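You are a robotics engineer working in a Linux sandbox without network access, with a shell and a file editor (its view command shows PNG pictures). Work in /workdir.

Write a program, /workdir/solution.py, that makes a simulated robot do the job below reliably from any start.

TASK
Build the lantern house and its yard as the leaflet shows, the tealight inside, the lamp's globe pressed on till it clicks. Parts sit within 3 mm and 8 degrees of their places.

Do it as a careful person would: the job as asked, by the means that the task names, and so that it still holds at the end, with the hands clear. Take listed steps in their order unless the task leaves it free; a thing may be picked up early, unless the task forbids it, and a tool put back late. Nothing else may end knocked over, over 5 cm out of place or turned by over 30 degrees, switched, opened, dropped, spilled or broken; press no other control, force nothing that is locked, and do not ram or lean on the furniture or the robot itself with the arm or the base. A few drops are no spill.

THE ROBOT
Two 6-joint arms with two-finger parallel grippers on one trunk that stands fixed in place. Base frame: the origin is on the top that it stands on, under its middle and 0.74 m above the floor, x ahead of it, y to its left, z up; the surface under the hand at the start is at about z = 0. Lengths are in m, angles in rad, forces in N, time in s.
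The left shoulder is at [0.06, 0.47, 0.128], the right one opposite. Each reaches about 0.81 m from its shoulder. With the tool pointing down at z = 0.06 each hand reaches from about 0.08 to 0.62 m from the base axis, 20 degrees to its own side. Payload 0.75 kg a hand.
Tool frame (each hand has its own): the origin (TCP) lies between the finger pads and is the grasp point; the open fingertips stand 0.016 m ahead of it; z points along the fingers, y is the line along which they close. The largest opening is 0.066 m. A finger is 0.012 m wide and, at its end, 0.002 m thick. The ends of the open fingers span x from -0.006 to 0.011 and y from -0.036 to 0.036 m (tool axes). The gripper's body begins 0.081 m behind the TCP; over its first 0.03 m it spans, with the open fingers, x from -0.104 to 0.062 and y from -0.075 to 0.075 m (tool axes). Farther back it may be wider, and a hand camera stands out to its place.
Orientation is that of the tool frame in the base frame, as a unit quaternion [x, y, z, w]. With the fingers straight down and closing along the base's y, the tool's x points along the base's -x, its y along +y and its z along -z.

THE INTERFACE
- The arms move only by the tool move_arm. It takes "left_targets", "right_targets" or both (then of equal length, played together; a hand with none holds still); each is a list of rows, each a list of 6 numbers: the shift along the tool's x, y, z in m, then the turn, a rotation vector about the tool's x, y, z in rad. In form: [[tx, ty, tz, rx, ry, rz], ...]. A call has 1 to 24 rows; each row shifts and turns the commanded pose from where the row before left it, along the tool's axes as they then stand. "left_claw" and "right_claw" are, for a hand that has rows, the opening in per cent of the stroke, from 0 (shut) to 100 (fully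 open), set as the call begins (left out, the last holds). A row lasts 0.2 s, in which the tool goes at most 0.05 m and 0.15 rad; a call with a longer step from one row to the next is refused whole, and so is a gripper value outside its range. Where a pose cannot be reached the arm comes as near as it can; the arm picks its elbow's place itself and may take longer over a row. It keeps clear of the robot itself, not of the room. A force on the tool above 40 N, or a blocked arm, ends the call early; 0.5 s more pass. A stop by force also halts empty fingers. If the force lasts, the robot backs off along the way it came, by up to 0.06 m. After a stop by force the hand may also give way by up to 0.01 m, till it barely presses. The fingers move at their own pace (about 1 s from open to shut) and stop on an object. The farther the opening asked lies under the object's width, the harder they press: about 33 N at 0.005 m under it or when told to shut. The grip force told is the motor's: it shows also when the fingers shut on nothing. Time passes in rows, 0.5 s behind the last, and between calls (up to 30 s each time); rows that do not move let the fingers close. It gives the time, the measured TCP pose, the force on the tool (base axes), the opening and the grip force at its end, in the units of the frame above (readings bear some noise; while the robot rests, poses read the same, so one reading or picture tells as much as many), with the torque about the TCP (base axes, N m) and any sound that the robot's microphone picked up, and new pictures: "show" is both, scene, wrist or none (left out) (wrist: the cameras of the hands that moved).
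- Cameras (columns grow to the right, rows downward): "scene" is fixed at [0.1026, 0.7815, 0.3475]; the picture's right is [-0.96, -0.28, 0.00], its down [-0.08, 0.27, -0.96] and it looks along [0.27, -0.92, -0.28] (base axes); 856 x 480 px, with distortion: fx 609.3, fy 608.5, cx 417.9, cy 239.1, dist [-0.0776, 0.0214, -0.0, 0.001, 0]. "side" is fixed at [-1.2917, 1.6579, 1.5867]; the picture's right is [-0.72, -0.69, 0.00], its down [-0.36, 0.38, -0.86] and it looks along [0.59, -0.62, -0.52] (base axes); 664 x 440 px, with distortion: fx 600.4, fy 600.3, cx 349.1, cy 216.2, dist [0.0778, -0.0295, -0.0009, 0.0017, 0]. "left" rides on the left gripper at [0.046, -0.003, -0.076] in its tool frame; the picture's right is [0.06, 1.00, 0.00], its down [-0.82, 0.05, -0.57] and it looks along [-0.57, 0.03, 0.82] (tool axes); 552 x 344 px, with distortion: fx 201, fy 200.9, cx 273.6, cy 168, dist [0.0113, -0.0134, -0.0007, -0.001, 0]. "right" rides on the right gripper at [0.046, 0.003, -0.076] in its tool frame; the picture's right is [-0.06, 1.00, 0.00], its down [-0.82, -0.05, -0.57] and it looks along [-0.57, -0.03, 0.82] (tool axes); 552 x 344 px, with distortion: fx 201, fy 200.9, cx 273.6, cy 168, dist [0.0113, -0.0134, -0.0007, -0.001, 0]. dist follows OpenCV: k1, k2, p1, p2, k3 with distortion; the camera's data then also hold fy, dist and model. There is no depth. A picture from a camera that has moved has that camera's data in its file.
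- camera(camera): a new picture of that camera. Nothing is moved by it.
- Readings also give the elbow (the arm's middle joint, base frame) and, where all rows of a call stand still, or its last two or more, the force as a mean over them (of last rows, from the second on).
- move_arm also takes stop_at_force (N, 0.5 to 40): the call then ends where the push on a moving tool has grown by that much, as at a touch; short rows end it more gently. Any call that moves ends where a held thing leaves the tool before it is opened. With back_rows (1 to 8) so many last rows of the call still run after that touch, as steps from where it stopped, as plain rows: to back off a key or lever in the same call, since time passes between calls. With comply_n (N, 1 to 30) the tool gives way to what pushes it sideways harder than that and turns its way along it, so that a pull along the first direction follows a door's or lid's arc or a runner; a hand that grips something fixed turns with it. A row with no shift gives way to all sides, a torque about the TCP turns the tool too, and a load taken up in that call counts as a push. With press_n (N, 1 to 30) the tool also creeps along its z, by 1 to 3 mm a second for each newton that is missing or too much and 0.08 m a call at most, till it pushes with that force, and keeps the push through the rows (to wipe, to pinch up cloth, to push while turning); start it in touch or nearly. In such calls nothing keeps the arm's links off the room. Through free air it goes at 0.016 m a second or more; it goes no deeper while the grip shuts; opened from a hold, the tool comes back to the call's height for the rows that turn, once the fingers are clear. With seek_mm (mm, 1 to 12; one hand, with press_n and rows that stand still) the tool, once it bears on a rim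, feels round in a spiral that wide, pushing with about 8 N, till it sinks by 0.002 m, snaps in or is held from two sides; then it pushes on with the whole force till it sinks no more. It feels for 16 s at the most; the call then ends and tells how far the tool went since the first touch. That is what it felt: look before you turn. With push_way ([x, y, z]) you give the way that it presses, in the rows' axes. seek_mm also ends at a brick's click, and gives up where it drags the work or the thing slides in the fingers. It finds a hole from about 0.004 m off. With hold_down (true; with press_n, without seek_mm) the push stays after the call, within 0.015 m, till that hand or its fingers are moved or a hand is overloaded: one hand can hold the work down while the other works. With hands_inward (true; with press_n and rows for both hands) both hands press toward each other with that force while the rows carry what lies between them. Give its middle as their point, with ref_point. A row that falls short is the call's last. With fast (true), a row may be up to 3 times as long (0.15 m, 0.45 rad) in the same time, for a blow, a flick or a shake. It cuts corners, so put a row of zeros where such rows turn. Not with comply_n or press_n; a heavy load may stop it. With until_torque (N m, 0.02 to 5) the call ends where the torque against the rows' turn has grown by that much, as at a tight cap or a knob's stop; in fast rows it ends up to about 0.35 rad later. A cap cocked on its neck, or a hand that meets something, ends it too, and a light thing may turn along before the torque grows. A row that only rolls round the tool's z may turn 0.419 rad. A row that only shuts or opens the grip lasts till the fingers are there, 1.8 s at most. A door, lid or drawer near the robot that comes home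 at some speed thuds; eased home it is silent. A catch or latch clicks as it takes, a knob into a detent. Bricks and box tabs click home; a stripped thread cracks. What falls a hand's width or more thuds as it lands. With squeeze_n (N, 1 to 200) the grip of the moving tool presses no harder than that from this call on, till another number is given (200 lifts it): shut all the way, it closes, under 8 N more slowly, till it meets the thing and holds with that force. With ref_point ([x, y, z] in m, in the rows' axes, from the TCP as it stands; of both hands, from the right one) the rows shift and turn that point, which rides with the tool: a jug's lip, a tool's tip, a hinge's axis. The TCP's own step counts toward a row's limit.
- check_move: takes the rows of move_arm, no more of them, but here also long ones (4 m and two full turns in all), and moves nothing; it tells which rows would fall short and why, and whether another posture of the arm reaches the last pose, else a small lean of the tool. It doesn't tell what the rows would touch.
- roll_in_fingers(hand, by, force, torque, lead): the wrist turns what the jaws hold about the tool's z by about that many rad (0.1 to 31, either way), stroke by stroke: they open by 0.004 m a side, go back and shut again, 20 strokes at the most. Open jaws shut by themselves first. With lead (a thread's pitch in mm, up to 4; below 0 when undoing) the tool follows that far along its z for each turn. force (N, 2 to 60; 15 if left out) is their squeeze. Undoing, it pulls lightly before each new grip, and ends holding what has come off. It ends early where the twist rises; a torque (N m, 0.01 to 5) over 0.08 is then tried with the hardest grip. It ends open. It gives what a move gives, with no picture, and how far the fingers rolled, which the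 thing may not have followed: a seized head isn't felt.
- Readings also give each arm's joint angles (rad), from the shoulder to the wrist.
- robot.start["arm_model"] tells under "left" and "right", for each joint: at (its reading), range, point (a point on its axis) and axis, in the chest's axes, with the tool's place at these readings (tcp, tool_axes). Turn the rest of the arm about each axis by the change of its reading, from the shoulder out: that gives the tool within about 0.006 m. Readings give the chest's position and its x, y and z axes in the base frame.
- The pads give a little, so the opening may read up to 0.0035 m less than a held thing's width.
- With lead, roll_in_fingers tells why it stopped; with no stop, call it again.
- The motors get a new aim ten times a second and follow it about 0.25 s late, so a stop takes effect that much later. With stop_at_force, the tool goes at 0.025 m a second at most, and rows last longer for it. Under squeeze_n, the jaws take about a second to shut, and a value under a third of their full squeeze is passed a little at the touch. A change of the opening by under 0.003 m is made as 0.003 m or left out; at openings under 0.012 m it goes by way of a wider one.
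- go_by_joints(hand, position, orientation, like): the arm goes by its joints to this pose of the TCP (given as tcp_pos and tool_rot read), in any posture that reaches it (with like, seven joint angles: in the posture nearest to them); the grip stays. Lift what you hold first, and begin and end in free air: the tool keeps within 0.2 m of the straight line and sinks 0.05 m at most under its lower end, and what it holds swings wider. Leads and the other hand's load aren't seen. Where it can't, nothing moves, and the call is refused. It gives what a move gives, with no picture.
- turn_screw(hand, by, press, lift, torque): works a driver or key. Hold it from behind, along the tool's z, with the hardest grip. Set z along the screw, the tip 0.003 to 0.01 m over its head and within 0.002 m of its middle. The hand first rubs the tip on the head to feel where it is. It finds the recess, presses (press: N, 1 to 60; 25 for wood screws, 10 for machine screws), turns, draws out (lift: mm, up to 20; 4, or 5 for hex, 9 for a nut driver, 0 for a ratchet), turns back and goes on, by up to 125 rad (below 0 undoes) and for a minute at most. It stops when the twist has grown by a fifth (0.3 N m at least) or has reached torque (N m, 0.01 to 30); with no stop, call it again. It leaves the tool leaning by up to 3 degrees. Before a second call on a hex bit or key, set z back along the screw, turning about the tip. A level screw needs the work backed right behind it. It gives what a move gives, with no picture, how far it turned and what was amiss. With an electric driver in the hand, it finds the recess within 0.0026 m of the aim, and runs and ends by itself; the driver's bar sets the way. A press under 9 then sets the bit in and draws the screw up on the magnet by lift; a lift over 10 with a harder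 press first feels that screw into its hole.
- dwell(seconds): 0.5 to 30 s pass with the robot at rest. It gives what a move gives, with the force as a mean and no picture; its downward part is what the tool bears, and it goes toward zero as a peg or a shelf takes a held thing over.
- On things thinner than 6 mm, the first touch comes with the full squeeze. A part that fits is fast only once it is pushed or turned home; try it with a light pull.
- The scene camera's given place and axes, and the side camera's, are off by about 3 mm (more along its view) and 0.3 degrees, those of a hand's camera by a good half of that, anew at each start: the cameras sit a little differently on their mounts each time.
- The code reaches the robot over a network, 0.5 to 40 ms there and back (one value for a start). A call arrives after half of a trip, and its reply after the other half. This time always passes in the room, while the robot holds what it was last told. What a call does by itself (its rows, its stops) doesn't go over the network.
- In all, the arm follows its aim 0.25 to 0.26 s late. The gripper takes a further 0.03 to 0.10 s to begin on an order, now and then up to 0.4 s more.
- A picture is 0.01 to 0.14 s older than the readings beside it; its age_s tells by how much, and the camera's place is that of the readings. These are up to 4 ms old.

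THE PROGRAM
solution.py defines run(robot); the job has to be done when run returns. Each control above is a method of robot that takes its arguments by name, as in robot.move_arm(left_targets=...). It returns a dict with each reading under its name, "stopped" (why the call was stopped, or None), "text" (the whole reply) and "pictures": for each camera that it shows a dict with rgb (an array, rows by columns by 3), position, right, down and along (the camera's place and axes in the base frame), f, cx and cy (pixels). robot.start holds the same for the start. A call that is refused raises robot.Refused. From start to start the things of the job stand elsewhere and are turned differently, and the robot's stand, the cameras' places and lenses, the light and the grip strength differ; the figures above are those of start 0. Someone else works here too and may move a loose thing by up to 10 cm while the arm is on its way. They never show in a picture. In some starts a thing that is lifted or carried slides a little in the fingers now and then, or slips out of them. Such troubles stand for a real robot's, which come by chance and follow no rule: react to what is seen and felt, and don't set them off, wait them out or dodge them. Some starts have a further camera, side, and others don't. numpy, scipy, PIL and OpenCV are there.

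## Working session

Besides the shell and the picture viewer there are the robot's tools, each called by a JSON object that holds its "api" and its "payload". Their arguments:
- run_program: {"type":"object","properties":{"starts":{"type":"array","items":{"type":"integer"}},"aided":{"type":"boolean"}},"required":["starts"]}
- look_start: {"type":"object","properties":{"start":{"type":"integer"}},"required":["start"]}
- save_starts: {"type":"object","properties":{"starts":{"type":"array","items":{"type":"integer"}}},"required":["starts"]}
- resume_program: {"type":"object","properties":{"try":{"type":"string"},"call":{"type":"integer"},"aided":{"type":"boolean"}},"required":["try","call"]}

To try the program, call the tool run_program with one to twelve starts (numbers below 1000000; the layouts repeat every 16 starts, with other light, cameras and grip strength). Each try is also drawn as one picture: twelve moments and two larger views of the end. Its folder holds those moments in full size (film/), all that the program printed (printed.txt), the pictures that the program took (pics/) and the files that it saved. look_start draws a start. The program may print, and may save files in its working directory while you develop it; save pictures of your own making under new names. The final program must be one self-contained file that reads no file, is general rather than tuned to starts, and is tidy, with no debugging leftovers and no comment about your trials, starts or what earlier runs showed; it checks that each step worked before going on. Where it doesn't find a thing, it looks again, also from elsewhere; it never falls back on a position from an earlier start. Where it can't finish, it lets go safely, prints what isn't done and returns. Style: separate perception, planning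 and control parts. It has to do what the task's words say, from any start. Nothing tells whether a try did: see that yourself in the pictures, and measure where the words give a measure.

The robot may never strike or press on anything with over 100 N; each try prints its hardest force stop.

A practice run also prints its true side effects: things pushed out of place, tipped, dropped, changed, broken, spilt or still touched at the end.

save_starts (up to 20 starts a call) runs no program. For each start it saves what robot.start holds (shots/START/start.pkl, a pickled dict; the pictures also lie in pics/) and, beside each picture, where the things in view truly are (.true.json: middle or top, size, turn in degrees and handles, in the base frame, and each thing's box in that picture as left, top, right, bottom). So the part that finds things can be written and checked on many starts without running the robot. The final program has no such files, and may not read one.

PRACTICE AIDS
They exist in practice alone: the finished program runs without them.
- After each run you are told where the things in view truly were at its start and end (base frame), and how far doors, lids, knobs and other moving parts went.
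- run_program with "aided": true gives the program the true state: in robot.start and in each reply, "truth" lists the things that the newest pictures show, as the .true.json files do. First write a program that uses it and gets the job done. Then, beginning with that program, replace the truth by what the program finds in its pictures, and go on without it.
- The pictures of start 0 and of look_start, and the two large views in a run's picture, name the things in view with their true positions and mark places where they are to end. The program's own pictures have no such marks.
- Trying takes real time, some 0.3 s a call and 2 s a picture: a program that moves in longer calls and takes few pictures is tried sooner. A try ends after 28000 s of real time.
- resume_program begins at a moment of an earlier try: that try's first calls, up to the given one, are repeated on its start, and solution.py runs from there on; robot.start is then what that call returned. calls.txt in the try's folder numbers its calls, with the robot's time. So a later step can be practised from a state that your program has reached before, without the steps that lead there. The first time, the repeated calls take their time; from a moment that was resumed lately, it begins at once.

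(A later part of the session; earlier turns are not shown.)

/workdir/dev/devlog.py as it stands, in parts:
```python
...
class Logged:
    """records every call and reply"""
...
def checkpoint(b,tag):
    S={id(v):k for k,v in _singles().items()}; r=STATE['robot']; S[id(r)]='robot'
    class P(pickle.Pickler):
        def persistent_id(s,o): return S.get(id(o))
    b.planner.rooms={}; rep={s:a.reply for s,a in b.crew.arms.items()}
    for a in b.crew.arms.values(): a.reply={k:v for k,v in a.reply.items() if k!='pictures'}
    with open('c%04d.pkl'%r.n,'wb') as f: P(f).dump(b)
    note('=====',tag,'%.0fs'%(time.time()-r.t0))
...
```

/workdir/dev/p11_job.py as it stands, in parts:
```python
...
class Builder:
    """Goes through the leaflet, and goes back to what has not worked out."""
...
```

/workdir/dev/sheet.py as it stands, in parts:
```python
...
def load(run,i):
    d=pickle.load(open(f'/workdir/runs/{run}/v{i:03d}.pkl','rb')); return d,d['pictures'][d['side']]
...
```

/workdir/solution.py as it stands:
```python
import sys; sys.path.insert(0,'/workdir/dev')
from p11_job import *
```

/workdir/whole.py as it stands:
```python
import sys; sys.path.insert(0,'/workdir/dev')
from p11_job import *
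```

```bash
cd /workdir; mkdir -p /tmp/sm && cd /tmp/sm && cat > s.py <<'E'
import sys,pickle; sys.path.insert(0,'/workdir/dev')
from p11_job import *
class R:
    class Refused(Exception): pass
    start=pickle.load(open('/workdir/shots/0/start.pkl','rb'))
b=Builder(Logged(R())); checkpoint(b,'x'); print('ok')
E
python3 s.py; cd /workdir; cp whole.py solution.py; cat nt.sh
```

```text
ok
#!/bin/bash
# nt.sh run from to [pattern to drop]
awk -v a=${2:-0} -v b=${3:-99999} '{n=substr($1,2,length($1)-2)+0; if(n>=a&&n<=b) print}' /workdir/runs/$1*/notes.txt | sed 's/np.float64//g; s/array//g; s/ sd \[.*//; s/\(\.[0-9][0-9]\)[0-9]\+/\1/g; s/  */ /g' | grep -vE "${4:-zzzz}" | cut -c1-200
```

{"api": "run_program", "payload": {"starts": [64,67,68,70,72,74,75,78]}}

```text
start 64: the program ran to its end; ended at 1376 s after 633 calls; force stops 0; side effects: none; picture: runs/026_start64/film.png
truly, at the start (base frame, m): battery tealight middle [0.277, -0.23, 0.027], turned -68.0 degrees; door wall middle [0.264, 0.286, 0.041], turned -90.0 degrees; two window wall middle [0.332, 0.286, 0.041], turned -90.0 degrees; short wall middle [0.4, 0.286, 0.041], turned -90.0 degrees; short wall middle [0.468, 0.286, 0.041], turned -90.0 degrees; picket fence middle [0.264, 0.176, 0.031], turned -90.0 degrees; picket fence middle [0.332, 0.176, 0.031], turned -90.0 degrees; picket fence middle [0.4, 0.176, 0.031], turned -90.0 degrees; tabbed fir half middle [0.334, -0.249, 0.052], turned -90.0 degrees; pointed fir half middle [0.334, -0.354, 0.049], turned -90.0 degrees; tabbed fir half middle [0.402, -0.249, 0.052], turned -90.0 degrees; pointed fir half middle [0.402, -0.354, 0.049], turned -90.0 degrees; tabbed fir half middle [0.47, -0.249, 0.052], turned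 -90.0 degrees; pointed fir half middle [0.47, -0.354, 0.049], turned -90.0 degrees; lamp post middle [0.254, -0.294, 0.052], turned -90.0 degrees; snowy roof middle [0.129, -0.15, 0.033], turned 173.0 degrees
truly, at the end (base frame, m): battery tealight middle [0.453, -0.033, 0.043], turned 74.0 degrees; door wall middle [0.422, -0.034, 0.057], turned 90.0 degrees; two window wall middle [0.485, -0.034, 0.057], turned 90.0 degrees; short wall middle [0.454, -0.074, 0.057], turned 180.0 degrees; short wall middle [0.453, 0.006, 0.057], turned 0.0 degrees; picket fence middle [0.352, 0.058, 0.035], turned -90.0 degrees; picket fence middle [0.352, 0.0, 0.035], turned 90.0 degrees; picket fence middle [0.397, 0.082, 0.035], turned 0.0 degrees; tabbed fir half middle [0.467, 0.062, 0.056], turned -90.0 degrees; pointed fir half middle [0.467, 0.062, 0.065], turned 0.0 degrees; tabbed fir half middle [0.467, -0.129, 0.056], turned 90.0 degrees; pointed fir half middle [0.467, -0.129, 0.065], turned -3.0 degrees; tabbed fir half middle [0.381, -0.129, 0.056], turned -90.0 degrees; pointed fir half middle [0.381, -0.128, 0.065], turned 180.0 degrees; lamp post middle [0.363, -0.066, 0.056], turned 46.0 degrees; snowy roof middle [0.453, -0.035, 0.115], turned -90.0 degrees
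Setback: the globe does not seem to be where it was.
Setback: the right arm was stopped: stopped in row 7 (right hand): the held thing left the tool; the commanded pose is now the measured one.
The lantern house and its yard are built.

start 67: the program ran to its end; ended at 1395 s after 647 calls; force stops 0; side effects: none; picture: runs/026_start67/film.png
truly, at the start (base frame, m): battery tealight middle [0.031, -0.14, 0.018], turned 52.0 degrees; door wall middle [0.214, 0.336, 0.041], turned -90.0 degrees; two window wall middle [0.282, 0.336, 0.041], turned -90.0 degrees; short wall middle [0.35, 0.336, 0.041], turned -90.0 degrees; short wall middle [0.418, 0.336, 0.041], turned -90.0 degrees; picket fence middle [0.214, 0.226, 0.031], turned -90.0 degrees; picket fence middle [0.282, 0.226, 0.031], turned -90.0 degrees; picket fence middle [0.35, 0.226, 0.031], turned -90.0 degrees; tabbed fir half middle [0.285, -0.199, 0.052], turned -90.0 degrees; pointed fir half middle [0.284, -0.304, 0.049], turned -90.0 degrees; tabbed fir half middle [0.353, -0.199, 0.052], turned -90.0 degrees; pointed fir half middle [0.352, -0.304, 0.049], turned -90.0 degrees; tabbed fir half middle [0.421, -0.199, 0.052], turned -90.0 degrees; pointed fir half middle [0.42, -0.304, 0.049], turned -90.0 degrees; lamp post middle [0.204, -0.244, 0.052], turned -90.0 degrees; snowy roof middle [0.183, 0.095, 0.042], turned 16.0 degrees
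truly, at the end (base frame, m): door wall middle [0.372, 0.016, 0.057], turned 90.0 degrees; two window wall middle [0.436, 0.016, 0.057], turned 90.0 degrees; short wall middle [0.404, -0.024, 0.057], turned -180.0 degrees; short wall middle [0.404, 0.057, 0.057], turned -180.0 degrees; picket fence middle [0.303, 0.109, 0.035], turned -90.0 degrees; picket fence middle [0.303, 0.05, 0.035], turned -90.0 degrees; picket fence middle [0.349, 0.132, 0.035], turned -180.0 degrees; tabbed fir half middle [0.417, 0.111, 0.056], turned -90.0 degrees; pointed fir half middle [0.418, 0.111, 0.065], turned -180.0 degrees; tabbed fir half middle [0.418, -0.079, 0.056], turned 90.0 degrees; pointed fir half middle [0.418, -0.079, 0.065], turned 0.0 degrees; tabbed fir half middle [0.333, -0.078, 0.056], turned -90.0 degrees; pointed fir half middle [0.333, -0.079, 0.065], turned 0.0 degrees; lamp post middle [0.315, -0.016, 0.056], turned 46.0 degrees; snowy roof middle [0.405, 0.016, 0.115], turned -90.0 degrees; chimney pot middle [0.405, -0.018, 0.15], turned 125.0 degrees
The lantern house and its yard are built.

start 68: the program ran to its end; ended at 1291 s after 622 calls; force stops 0; side effects: none; picture: runs/026_start68/film.png
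truly, at the start (base frame, m): battery tealight middle [0.061, -0.21, 0.018], turned 71.0 degrees; door wall middle [0.214, 0.286, 0.041], turned -90.0 degrees; two window wall middle [0.282, 0.286, 0.041], turned -90.0 degrees; short wall middle [0.35, 0.286, 0.041], turned -90.0 degrees; short wall middle [0.418, 0.286, 0.041], turned -90.0 degrees; picket fence middle [0.214, 0.176, 0.031], turned -90.0 degrees; picket fence middle [0.282, 0.176, 0.031], turned -90.0 degrees; picket fence middle [0.35, 0.176, 0.031], turned -90.0 degrees; tabbed fir half middle [0.284, -0.249, 0.052], turned -90.0 degrees; pointed fir half middle [0.284, -0.354, 0.049], turned -90.0 degrees; tabbed fir half middle [0.352, -0.249, 0.052], turned -90.0 degrees; pointed fir half middle [0.352, -0.354, 0.049], turned -90.0 degrees; tabbed fir half middle [0.42, -0.249, 0.052], turned -90.0 degrees; pointed fir half middle [0.42, -0.354, 0.049], turned -90.0 degrees; lamp post middle [0.204, -0.294, 0.052], turned -90.0 degrees; snowy roof middle [0.117, 0.062, 0.038], turned -76.0 degrees
truly, at the end (base frame, m): battery tealight middle [0.404, -0.035, 0.043], turned -160.0 degrees; door wall middle [0.372, -0.034, 0.057], turned 90.0 degrees; two window wall middle [0.436, -0.034, 0.057], turned 90.0 degrees; short wall middle [0.404, -0.074, 0.057], turned -180.0 degrees; short wall middle [0.405, 0.006, 0.057], turned -180.0 degrees; picket fence middle [0.302, 0.058, 0.035], turned -90.0 degrees; picket fence middle [0.302, 0.0, 0.035], turned -91.0 degrees; picket fence middle [0.349, 0.082, 0.035], turned -180.0 degrees; tabbed fir half middle [0.417, 0.061, 0.056], turned 90.0 degrees; pointed fir half middle [0.417, 0.061, 0.065], turned 0.0 degrees; tabbed fir half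 middle [0.418, -0.129, 0.056], turned 90.0 degrees; pointed fir half middle [0.418, -0.13, 0.065], turned 1.0 degrees; tabbed fir half middle [0.332, -0.129, 0.056], turned -90.0 degrees; pointed fir half middle [0.333, -0.129, 0.065], turned 0.0 degrees; lamp post middle [0.314, -0.066, 0.056], turned 78.0 degrees; snowy roof middle [0.405, -0.034, 0.115], turned -90.0 degrees
The lantern house and its yard are built.

start 70: the program ran to its end; ended at 1598 s after 734 calls; force stops 0; side effects: none; picture: runs/026_start70/film.png
truly, at the start (base frame, m): battery tealight middle [0.211, -0.22, 0.027], turned -66.0 degrees; door wall middle [0.264, 0.286, 0.041], turned -90.0 degrees; two window wall middle [0.332, 0.286, 0.041], turned -90.0 degrees; short wall middle [0.4, 0.286, 0.041], turned -90.0 degrees; short wall middle [0.468, 0.286, 0.041], turned -90.0 degrees; picket fence middle [0.264, 0.176, 0.031], turned -90.0 degrees; picket fence middle [0.332, 0.176, 0.031], turned -90.0 degrees; picket fence middle [0.4, 0.176, 0.031], turned -90.0 degrees; tabbed fir half middle [0.334, -0.249, 0.052], turned -90.0 degrees; pointed fir half middle [0.334, -0.354, 0.049], turned -90.0 degrees; tabbed fir half middle [0.402, -0.249, 0.052], turned -90.0 degrees; pointed fir half middle [0.402, -0.354, 0.049], turned -90.0 degrees; tabbed fir half middle [0.47, -0.249, 0.052], turned -90.0 degrees; pointed fir half middle [0.47, -0.354, 0.049], turned -90.0 degrees; lamp post middle [0.254, -0.294, 0.052], turned -90.0 degrees; snowy roof middle [0.185, -0.018, 0.04], turned 169.0 degrees
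truly, at the end (base frame, m): battery tealight middle [0.454, -0.033, 0.043], turned 94.0 degrees; door wall middle [0.422, -0.033, 0.057], turned 90.0 degrees; two window wall middle [0.486, -0.034, 0.057], turned 90.0 degrees; short wall middle [0.454, -0.073, 0.057], turned -180.0 degrees; short wall middle [0.454, 0.006, 0.057], turned -180.0 degrees; picket fence middle [0.352, 0.058, 0.035], turned -90.0 degrees; picket fence middle [0.352, 0.0, 0.035], turned 90.0 degrees; picket fence middle [0.398, 0.082, 0.035], turned 0.0 degrees; tabbed fir half middle [0.467, 0.061, 0.056], turned 91.0 degrees; pointed fir half middle [0.467, 0.061, 0.065], turned 0.0 degrees; tabbed fir half middle [0.467, -0.129, 0.056], turned 90.0 degrees; pointed fir half middle [0.467, -0.128, 0.065], turned 1.0 degrees; tabbed fir half middle [0.382, -0.128, 0.056], turned -90.0 degrees; pointed fir half middle [0.382, -0.128, 0.065], turned 0.0 degrees; lamp post middle [0.364, -0.066, 0.056], turned 122.0 degrees; snowy roof middle [0.455, -0.033, 0.115], turned -90.0 degrees
The lantern house and its yard are built.

start 72: the program ran to its end; ended at 2518 s after 1068 calls; force stops 1, the hardest at 40 N; side effects: none; picture: runs/026_start72/film.png
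truly, at the start (base frame, m): battery tealight middle [0.225, -0.197, 0.027], turned 50.0 degrees; door wall middle [0.264, 0.286, 0.041], turned -90.0 degrees; two window wall middle [0.332, 0.286, 0.041], turned -90.0 degrees; short wall middle [0.4, 0.286, 0.041], turned -90.0 degrees; short wall middle [0.468, 0.286, 0.041], turned -90.0 degrees; picket fence middle [0.264, 0.176, 0.031], turned -90.0 degrees; picket fence middle [0.332, 0.176, 0.031], turned -90.0 degrees; picket fence middle [0.4, 0.176, 0.031], turned -90.0 degrees; tabbed fir half middle [0.335, -0.249, 0.052], turned -90.0 degrees; pointed fir half middle [0.334, -0.354, 0.049], turned -90.0 degrees; tabbed fir half middle [0.403, -0.249, 0.052], turned -90.0 degrees; pointed fir half middle [0.402, -0.354, 0.049], turned -90.0 degrees; tabbed fir half middle [0.471, -0.249, 0.052], turned -90.0 degrees; pointed fir half middle [0.47, -0.354, 0.049], turned -90.0 degrees; lamp post middle [0.254, -0.294, 0.052], turned -90.0 degrees; snowy roof middle [0.25, 0.042, 0.042], turned 47.0 degrees
truly, at the end (base frame, m): battery tealight middle [0.455, -0.035, 0.043], turned 26.0 degrees; door wall middle [0.423, -0.035, 0.057], turned 90.0 degrees; two window wall middle [0.487, -0.034, 0.057], turned 90.0 degrees; short wall middle [0.455, -0.075, 0.057], turned 180.0 degrees; short wall middle [0.455, 0.005, 0.057], turned 180.0 degrees; picket fence middle [0.353, 0.057, 0.035], turned -90.0 degrees; picket fence middle [0.353, -0.001, 0.035], turned 90.0 degrees; picket fence middle [0.399, 0.081, 0.035], turned 0.0 degrees; tabbed fir half middle [0.468, 0.06, 0.056], turned -90.0 degrees; pointed fir half middle [0.468, 0.06, 0.065], turned 0.0 degrees; tabbed fir half middle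 [0.468, -0.13, 0.056], turned -90.0 degrees; pointed fir half middle [0.468, -0.13, 0.065], turned 0.0 degrees; tabbed fir half middle [0.382, -0.13, 0.056], turned -90.0 degrees; pointed fir half middle [0.383, -0.13, 0.065], turned -180.0 degrees; lamp post middle [0.365, -0.067, 0.056], turned 38.0 degrees; snowy roof middle [0.455, -0.035, 0.115], turned -90.0 degrees
Setback: the tealight has slid too far in the fingers.
Setback: no clear way for the right hand to take over the tealight.
Setback: the right arm was stopped: None.
Setback: the hole of the globe was not seen.
Setback: the globe did not go in.
Setback: the globe did not go in.
Setback: the globe did not go in.
Setback: the right arm was stopped: stopped in row 8 (right hand): the force on the tool passed its limit at 40 N (the readings are from after the stop); the commanded pose is now the measured one.
Setback: no place to put the globe down.
Setback: the hole of the globe was not seen.
The lantern house and its yard are built.

start 74: the program ran to its end; ended at 1367 s after 642 calls; force stops 0; side effects: none; picture: runs/026_start74/film.png
truly, at the start (base frame, m): battery tealight middle [0.217, -0.206, 0.027], turned -117.0 degrees; door wall middle [0.264, 0.286, 0.041], turned -90.0 degrees; two window wall middle [0.332, 0.286, 0.041], turned -90.0 degrees; short wall middle [0.4, 0.286, 0.041], turned -90.0 degrees; short wall middle [0.468, 0.286, 0.041], turned -90.0 degrees; picket fence middle [0.264, 0.176, 0.031], turned -90.0 degrees; picket fence middle [0.332, 0.176, 0.031], turned -90.0 degrees; picket fence middle [0.4, 0.176, 0.031], turned -90.0 degrees; tabbed fir half middle [0.334, -0.249, 0.052], turned -90.0 degrees; pointed fir half middle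 [0.334, -0.354, 0.049], turned -90.0 degrees; tabbed fir half middle [0.402, -0.249, 0.052], turned -90.0 degrees; pointed fir half middle [0.402, -0.354, 0.049], turned -90.0 degrees; tabbed fir half middle [0.47, -0.249, 0.052], turned -90.0 degrees; pointed fir half middle [0.47, -0.354, 0.049], turned -90.0 degrees; lamp post middle [0.254, -0.294, 0.052], turned -90.0 degrees; snowy roof middle [0.192, 0.07, 0.041], turned -29.0 degrees
truly, at the end (base frame, m): battery tealight middle [0.455, -0.035, 0.043], turned 147.0 degrees; door wall middle [0.423, -0.034, 0.057], turned 90.0 degrees; two window wall middle [0.486, -0.035, 0.057], turned 90.0 degrees; short wall middle [0.454, -0.075, 0.057], turned 180.0 degrees; short wall middle [0.454, 0.005, 0.057], turned 0.0 degrees; picket fence middle [0.352, 0.057, 0.035], turned -90.0 degrees; picket fence middle [0.352, 0.0, 0.035], turned 90.0 degrees; picket fence middle [0.399, 0.082, 0.035], turned 0.0 degrees; tabbed fir half middle [0.467, 0.06, 0.056], turned -90.0 degrees; pointed fir half middle [0.467, 0.06, 0.065], turned 0.0 degrees; tabbed fir half middle [0.467, -0.129, 0.056], turned 91.0 degrees; pointed fir half middle [0.467, -0.13, 0.065], turned -3.0 degrees; tabbed fir half middle [0.382, -0.129, 0.056], turned -90.0 degrees; pointed fir half middle [0.382, -0.129, 0.065], turned 180.0 degrees; lamp post middle [0.364, -0.066, 0.056], turned 135.0 degrees; snowy roof middle [0.455, -0.035, 0.115], turned -90.0 degrees
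The lantern house and its yard are built.

start 75: the program ran to its end; ended at 1455 s after 679 calls; force stops 0; side effects: none; picture: runs/026_start75/film.png
truly, at the start (base frame, m): battery tealight middle [0.139, -0.189, 0.024], turned -63.0 degrees; door wall middle [0.214, 0.336, 0.041], turned -90.0 degrees; two window wall middle [0.282, 0.336, 0.041], turned -90.0 degrees; short wall middle [0.35, 0.336, 0.041], turned -90.0 degrees; short wall middle [0.418, 0.336, 0.041], turned -90.0 degrees; picket fence middle [0.214, 0.226, 0.031], turned -90.0 degrees; picket fence middle [0.282, 0.226, 0.031], turned -90.0 degrees; picket fence middle [0.35, 0.226, 0.031], turned -90.0 degrees; tabbed fir half middle [0.284, -0.199, 0.052], turned -90.0 degrees; pointed fir half middle [0.284, -0.304, 0.049], turned -90.0 degrees; tabbed fir half middle [0.352, -0.199, 0.052], turned -90.0 degrees; pointed fir half middle [0.352, -0.304, 0.049], turned -90.0 degrees; tabbed fir half middle [0.42, -0.199, 0.052], turned -90.0 degrees; pointed fir half middle [0.42, -0.304, 0.049], turned -90.0 degrees; lamp post middle [0.204, -0.244, 0.052], turned -90.0 degrees; snowy roof middle [0.197, 0.022, 0.042], turned 93.0 degrees
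truly, at the end (base frame, m): battery tealight middle [0.404, 0.017, 0.043], turned -146.0 degrees; door wall middle [0.372, 0.017, 0.057], turned 90.0 degrees; two window wall middle [0.436, 0.016, 0.057], turned 90.0 degrees; short wall middle [0.404, -0.023, 0.057], turned -180.0 degrees; short wall middle [0.404, 0.057, 0.057], turned -180.0 degrees; picket fence middle [0.302, 0.109, 0.035], turned -90.0 degrees; picket fence middle [0.302, 0.051, 0.035], turned -90.0 degrees; picket fence middle [0.348, 0.133, 0.035], turned -180.0 degrees; tabbed fir half middle [0.417, 0.111, 0.056], turned -90.0 degrees; pointed fir half middle [0.417, 0.112, 0.065], turned 180.0 degrees; tabbed fir half middle [0.417, -0.078, 0.056], turned 90.0 degrees; pointed fir half middle [0.417, -0.078, 0.065], turned 0.0 degrees; tabbed fir half middle [0.332, -0.079, 0.056], turned -90.0 degrees; pointed fir half middle [0.332, -0.079, 0.065], turned 0.0 degrees; lamp post middle [0.314, -0.015, 0.056], turned 45.0 degrees; snowy roof middle [0.404, 0.016, 0.115], turned 90.0 degrees
Setback: the wall 4 does not seem to be where it was.
Setback: no clear way for the left hand to take over the pointed fir half 1.
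Setback: no clear way for the left hand to take over the pointed fir half 1.
Setback: no clear way for the left hand to take over the pointed fir half 1.
Setback: no clear way for the left hand to take over the pointed fir half 1.
Setback: no clear way for the left hand to take over the pointed fir half 1.
Setback: the right arm was stopped: None.
Setback: the right arm was stopped: None.
Setback: the right arm was stopped: None.
Setback: the right arm was stopped: None.
Setback: no grip on the globe is in reach.
Setback: the pointed fir half 1 has slid too far in the fingers.
Setback: the tabbed fir half 1 does not seem to be where it was.
Setback: no grip on the globe is in reach.
Setback: the right arm was stopped: None.
Setback: the right arm was stopped: None.
Setback: the right arm was stopped: None.
Setback: the right arm was stopped: None.
Setback: no grip on the globe is in reach.
Setback: no grip on the globe is in reach.
Setback: the right arm was stopped: None.
Setback: the right arm was stopped: None.
Setback: no grip on the globe is in reach.
Not done: globe.

start 78: the program ran to its end; ended at 1418 s after 648 calls; force stops 0; side effects: none; picture: runs/026_start78/film.png
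truly, at the start (base frame, m): battery tealight middle [0.189, -0.287, 0.023], turned 85.0 degrees; door wall middle [0.264, 0.236, 0.041], turned -90.0 degrees; two window wall middle [0.332, 0.236, 0.041], turned -90.0 degrees; short wall middle [0.4, 0.236, 0.041], turned -90.0 degrees; short wall middle [0.468, 0.236, 0.041], turned -90.0 degrees; picket fence middle [0.264, 0.126, 0.031], turned -90.0 degrees; picket fence middle [0.332, 0.126, 0.031], turned -90.0 degrees; picket fence middle [0.4, 0.126, 0.031], turned -90.0 degrees; tabbed fir half middle [0.334, -0.299, 0.052], turned -90.0 degrees; pointed fir half middle [0.334, -0.404, 0.049], turned -90.0 degrees; tabbed fir half middle [0.402, -0.299, 0.052], turned -90.0 degrees; pointed fir half middle [0.402, -0.404, 0.049], turned -90.0 degrees; tabbed fir half middle [0.47, -0.299, 0.052], turned -90.0 degrees; pointed fir half middle [0.47, -0.404, 0.049], turned -90.0 degrees; lamp post middle [0.254, -0.344, 0.052], turned -90.0 degrees; snowy roof middle [0.167, 0.002, 0.038], turned 58.0 degrees
truly, at the end (base frame, m): battery tealight middle [0.454, -0.084, 0.043], turned -7.0 degrees; door wall middle [0.422, -0.084, 0.057], turned 90.0 degrees; two window wall middle [0.486, -0.084, 0.057], turned 90.0 degrees; short wall middle [0.454, -0.124, 0.057], turned 0.0 degrees; short wall middle [0.453, -0.044, 0.057], turned -180.0 degrees; picket fence middle [0.351, 0.008, 0.035], turned 90.0 degrees; picket fence middle [0.351, -0.05, 0.035], turned 90.0 degrees; picket fence middle [0.397, 0.032, 0.035], turned 0.0 degrees; tabbed fir half middle [0.466, 0.012, 0.056], turned 90.0 degrees; pointed fir half middle [0.466, 0.012, 0.065], turned 0.0 degrees; tabbed fir half middle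 [0.467, -0.179, 0.056], turned 91.0 degrees; pointed fir half middle [0.467, -0.179, 0.065], turned 1.0 degrees; tabbed fir half middle [0.382, -0.179, 0.056], turned 90.0 degrees; pointed fir half middle [0.382, -0.179, 0.065], turned -180.0 degrees; lamp post middle [0.364, -0.116, 0.056], turned 17.0 degrees; snowy roof middle [0.454, -0.084, 0.115], turned -89.0 degrees
The lantern house and its yard are built.
```

View /workdir/runs/026_start75/film.png

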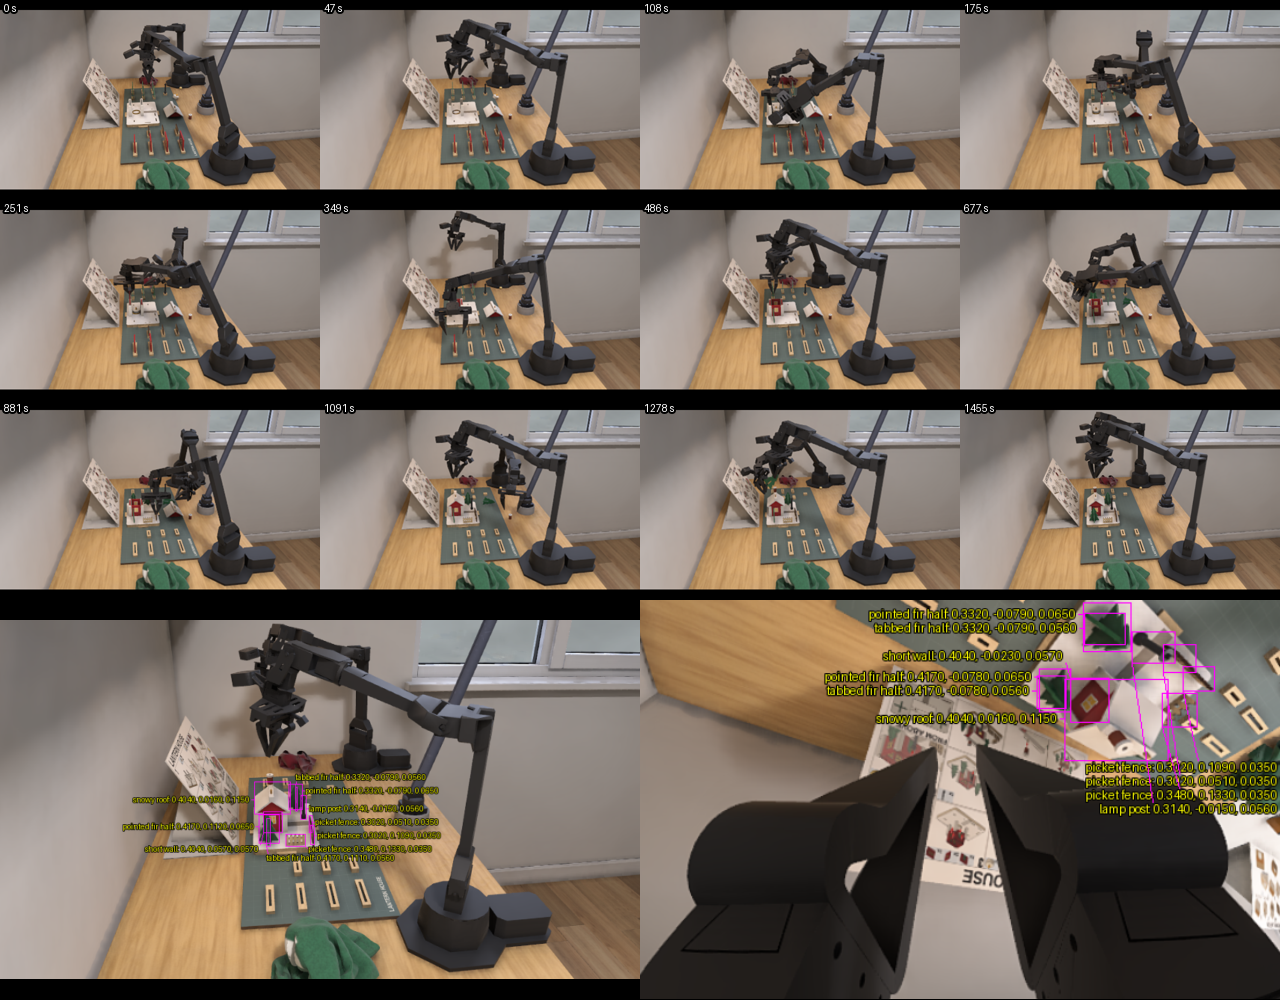

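```bash
cd /workdir; ls runs/026_start75 | head -50 | tr '\n' ' '; ls runs/026_start75/film; ./nt.sh 026_start75 0 9999 ' (fit|miss|view|lower|closed) ' | grep -vE 'heard|^\[[0-9]+\] *$' | awk 'length<220' | tail -n 150
```

```text
c0018.pkl c0046.pkl c0084.pkl c0121.pkl c0157.pkl c0191.pkl c0196.pkl c0221.pkl c0247.pkl c0274.pkl c0283.pkl c0285.pkl c0286.pkl c0287.pkl c0288.pkl c0293.pkl c0329.pkl c0360.pkl c0385.pkl c0411.pkl c0436.pkl c0462.pkl c0471.pkl c0474.pkl c0482.pkl c0485.pkl c0489.pkl c0518.pkl c0563.pkl c0582.pkl c0602.pkl c0633.pkl c0638.pkl c0639.pkl c0640.pkl c0643.pkl c0646.pkl c0652.pkl c0656.pkl c0661.pkl c0665.pkl c0668.pkl c0672.pkl calls.txt film film.png log.pkl notes.txt pics printed.txt 00_0s.png
01_47s.png
02_108s.png
03_175s.png
04_251s.png
05_349s.png
06_486s.png
07_677s.png
08_881s.png
09_1091s.png
10_1278s.png
11_1455s.png
[157] RESULT wall 3 [0.24 0.67 1.69]
[157] ===== wall 4 492s
[157] plan wall 4 left 1.25 direct 1.25 [ 0. 0. 52.] [ 0.26 0. -0.97]
[187] set wall 4 0 [0.56, -0.82, 0.04, -0.82, -0.3, -0.19]
[191] TROUBLE the wall 4 does not seem to be where it was 
[191] ===== trouble 577s
[196] find wall 4 ((0.57), 0.66, 160, ([32.76, 40.11, 56.87]), ([-0. , -0.01, 1. ]))
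[196] ===== tabbed fir half 1 592s
[196] plan tabbed fir half 1 left 2.12 direct 2.12 [ 0. 0. 39.] [-0.71 0. -0.71]
[217] set tabbed fir half 1 0 [-0.28, 0.33, 0.12, 0.14, 0.88, -0.15]
[221] RESULT tabbed fir half 1 [1.8 0.72 3.62]
[221] ===== tabbed fir half 2 657s
[221] plan tabbed fir half 2 right 1.29 direct 1.29 [ 0. -0. 39.] [-0.13 0. -0.99]
[243] set tabbed fir half 2 0 [-0.06, 0.13, -0.07, -0.33, -1.15, 0.08]
[247] RESULT tabbed fir half 2 [0.03 0.03 0.5 ]
[247] ===== tabbed fir half 3 723s
[247] plan tabbed fir half 3 right 1.22 direct 1.22 [ 0. 0. 39.] [ 0.13 0. -0.99]
[270] set tabbed fir half 3 0 [-0.48, 0.24, 0.06, 0.28, 0.75, -0.07]
[274] RESULT tabbed fir half 3 [0.38 0.01 0.1 ]
[274] ===== pointed fir half 1 797s
[274] plan pointed fir half 1 right 11.01 direct inf [ 9. 0. 56.] [-0.61 0. -0.79]
[283] TROUBLE no clear way for the left hand to take over the pointed fir half 1 
[283] ===== trouble 825s
[285] TROUBLE no clear way for the left hand to take over the pointed fir half 1 
[285] ===== trouble 837s
[286] TROUBLE no clear way for the left hand to take over the pointed fir half 1 
[286] ===== trouble 840s
[287] TROUBLE no clear way for the left hand to take over the pointed fir half 1 
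[287] ===== trouble 845s
[288] TROUBLE no clear way for the left hand to take over the pointed fir half 1 
[288] ===== trouble 847s
[293] ===== pointed fir half 2 859s
[293] plan pointed fir half 2 right 3.03 direct 3.03 [ 0. 0. 62.] [-0.13 0. -0.99]
[316] peck 0 0 3.50 [ 1.02 -0.06 6.88]
[317] peck 0 0 -6 [ 0.21 -0.34 -5.19]
[321] peck 0 0 3.50 [ 0.41 -1.3 4.5 ]
[322] peck 0 0 -6 [ 0.66 -0.63 -5.68]
[325] set pointed fir half 2 23 [-0.17, 0.93, 20.36, 0.21, 0.18, -0.53]
[329] RESULT pointed fir half 2 [0.35 1.15 0.27]
[329] ===== pointed fir half 3 945s
[329] plan pointed fir half 3 right 2.77 direct 2.77 [ 0. 0. 62.] [-0.13 0. -0.99]
[356] set pointed fir half 3 23 [-0.44, 0.55, 22.24, 0.49, 0.37, -0.23]
[360] RESULT pointed fir half 3 [0.58 0.17 0.25]
[360] ===== fence 1 1015s
[360] plan fence 1 left 1.10 direct 1.10 [ 0. 0. 30.5] [ 0.13 0. -0.99]
[381] set fence 1 0 [0.45, 0.18, 0.2, -0.38, -0.06, -0.02]
[385] RESULT fence 1 [0.17 0.1 0.59]
[385] ===== fence 2 1063s
[385] plan fence 2 left 1.25 direct 1.25 [ 0. 0. 30.5] [ 0. 0. -1.]
[407] set fence 2 0 [0.27, 0.39, 0.15, 0.48, 0.33, -0.11]
[411] RESULT fence 2 [0.38 0.04 0.4 ]
[411] ===== fence 3 1122s
[411] plan fence 3 left 1.25 direct 1.25 [ 0. 0. 30.5] [ 0.13 0. -0.99]
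[432] set fence 3 0 [0.26, -0.09, 0.14, 0.31, 0.31, 0.01]
[436] RESULT fence 3 [0.23 0. 0.33]
[436] ===== lamp post 1181s
[436] plan lamp post right 1.48 direct 1.48 [-0. 0. 38.] [-0.22 0.13 -0.97]
[458] set lamp post 0 [-0.31, 0.07, 0.17, 0.31, -0.0, 0.0]
[462] RESULT lamp post [0.27 0.16 0.26]
[462] ===== globe 1236s
[467] darkness 0.00 0.00
[467] darkness 0.00 0.00
[467] find globe ((1.16), 0.98, 129, ([-296.33, -372.57, 9.39]), ([ 0.01, -0.01, 1. ]))
[467] plan globe right 8.10 direct 8.10 [0. 0. 0.] [-0.13 -0.48 -0.87]
[471] right hand out of reach, approached as far as the arm can: row 1 (row 1: the arm would meet the robot's body; short by 0.00 m and 0.01 rad)
[471] TROUBLE the right arm was stopped: None 
[471] ===== trouble 1253s
[474] right hand out of reach, approached as far as the arm can: row 15 (row 15: the arm would meet the robot's body; short by 0.00 m and 0.05 rad)
[474] TROUBLE the right arm was stopped: None 
[474] ===== trouble 1259s
[478] darkness 0.39 0.39
[478] darkness 1.12 1.12
[478] find globe ((1.16), 0.90, 107, ([-296.38, -372.35, 9.44]), ([ 0. , -0.01, 1. ]))
[478] plan globe right 8.09 direct 8.09 [-0. -0. 0.] [ 0.35 0.35 -0.87]
[482] right hand out of reach, approached as far as the arm can: row 1 (row 1: the arm would meet the robot's body; short by 0.00 m and 0.01 rad)
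[482] TROUBLE the right arm was stopped: None 
[482] ===== trouble 1276s
[485] right hand out of reach, approached as far as the arm can: row 8 (row 8: the arm would meet the robot's body; short by 0.00 m and 0.07 rad)
[485] TROUBLE the right arm was stopped: None 
[485] ===== trouble 1281s
[489] darkness 4.08 4.23
[489] darkness 6.40 7.10
[489] find globe ((0.98), 0.88, 116, ([-297.16, -372.83, 8.88]), ([-0.75, -0.33, 0.57]))
[489] plan globe left inf direct inf [0. 0. 0.] [ 0. 0. -1.]
[489] TROUBLE no grip on the globe is in reach 
[489] ===== trouble 1292s
[489] ===== roof 1292s
[495] find roof ((2.07), 0.88, 409, ([-174.88, 5.7 , 42.07]), ([ 0., -0., 1.]))
[495] plan roof left 1.23 direct 1.23 [ 0. 0. 45.7] [ 0.26 0. -0.97]
[514] set roof 0 [0.36, 0.32, 2.15, -0.32, -0.35, -0.27]
[518] RESULT roof [0.4 0.06 0.33]
[518] ===== chimney 1367s
[523] find chimney ((2.84), 0.97, 195, ([-260.78, 59.71, 13.6 ]), ([-0., 0., 1.]))
[523] plan chimney right 2.02 direct 2.02 [ 0. 0. 13.] [-0.07 -0.25 -0.97]
[553] set chimney 0 [-1.07, -0.23, 1.12, 1.8, -0.63, 0.0]
[557] RESULT chimney [1.43 0.76 0.06]
[563] ===== pointed fir half 1 1497s
[567] find pointed fir half 1 ((1.70), 0.88, 257, ([-171.56, -120.18, 26.45]), ([-0.95, -0.2 , -0.26]))
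[567] plan pointed fir half 1 right 7.77 direct 7.77 [-10. 0. 36.] [ 0.97 -0. -0.26]
[582] TROUBLE the pointed fir half 1 has slid too far in the fingers 
[582] ===== trouble 1539s
[602] TROUBLE the tabbed fir half 1 does not seem to be where it was 
[602] ===== trouble 1587s
[609] find tabbed fir half 1 ((0.46), 0.96, 169, ([44.94, 94.79, 55.45]), ([ 0., -0., 1.]))
[629] set pointed fir half 1 23 [1.41, -0.63, 21.77, 0.1, -0.12, 0.07]
[633] RESULT pointed fir half 1 [0.16 0.83 0.25]
[633] ===== globe 1658s
[638] darkness 4.73 6.02
[638] darkness 4.56 6.27
[638] find globe ((0.81), 0.85, 101, ([-295.94, -373. , 8.68]), ([ 0.55, -0.5 , 0.67]))
[638] plan globe left inf direct inf [0. 0. 0.] [ 0. 0. -1.]
[638] TROUBLE no grip on the globe is in reach 
[638] ===== trouble 1670s
[639] right hand out of reach, approached as far as the arm can: row 2 (row 2: the arm would meet the robot's body; short by 0.00 m and 0.10 rad)
[639] TROUBLE the right arm was stopped: None 
[639] ===== trouble 1672s
[640] right hand out of reach, approached as far as the arm can: row 1 (row 1: the arm would meet the robot's body; short by 0.00 m and 0.07 rad)
[640] TROUBLE the right arm was stopped: None 
[640] ===== trouble 1673s
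[643] right hand out of reach, approached as far as the arm can: row 6 (row 6: the arm would meet the robot's body; short by 0.00 m and 0.12 rad)
[643] TROUBLE the right arm was stopped: None 
[643] ===== trouble 1678s
[646] right hand out of reach, approached as far as the arm can: row 12 (row 12: the arm would meet the robot's body; short by 0.00 m and 0.08 rad)
[646] TROUBLE the right arm was stopped: None 
[646] ===== trouble 1682s
[652] ===== globe 1697s
[656] darkness 18.25 30.69
[656] darkness 23.44 42.51
[656] find globe ((1.08), 0.76, 106, ([-297.41, -372.57, 8.91]), ([-0.8 , 0.06, 0.59]))
[656] plan globe left inf direct inf [0. 0. 0.] [ 0. 0. -1.]
[656] TROUBLE no grip on the globe is in reach 
[656] ===== trouble 1708s
[661] darkness 5.57 6.05
[661] darkness 9.46 12.26
[661] find globe ((0.83), 0.81, 112, ([-296.29, -373.04, 9.21]), ([ 0.3 , -0.71, 0.63]))
[661] plan globe left inf direct inf [0. 0. 0.] [ 0. 0. -1.]
[661] TROUBLE no grip on the globe is in reach 
[661] ===== trouble 1720s
[665] right hand out of reach, approached as far as the arm can: row 7 (row 7: the arm would meet the robot's body; short by 0.00 m and 0.07 rad)
[665] TROUBLE the right arm was stopped: None 
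[665] ===== trouble 1728s
[668] right hand out of reach, approached as far as the arm can: row 16 (row 16: the arm would meet the robot's body; short by 0.00 m and 0.12 rad)
[668] TROUBLE the right arm was stopped: None 
[668] ===== trouble 1735s
[672] darkness 10.81 12.42
[672] darkness 11.36 13.07
[672] find globe ((1.17), 0.81, 117, ([-295.75, -372.43, 9.03]), ([ 0.82, -0.09, 0.56]))
[672] plan globe left inf direct inf [0. 0. 0.] [ 0. 0. -1.]
[672] TROUBLE no grip on the globe is in reach 
[672] ===== trouble 1743s
```

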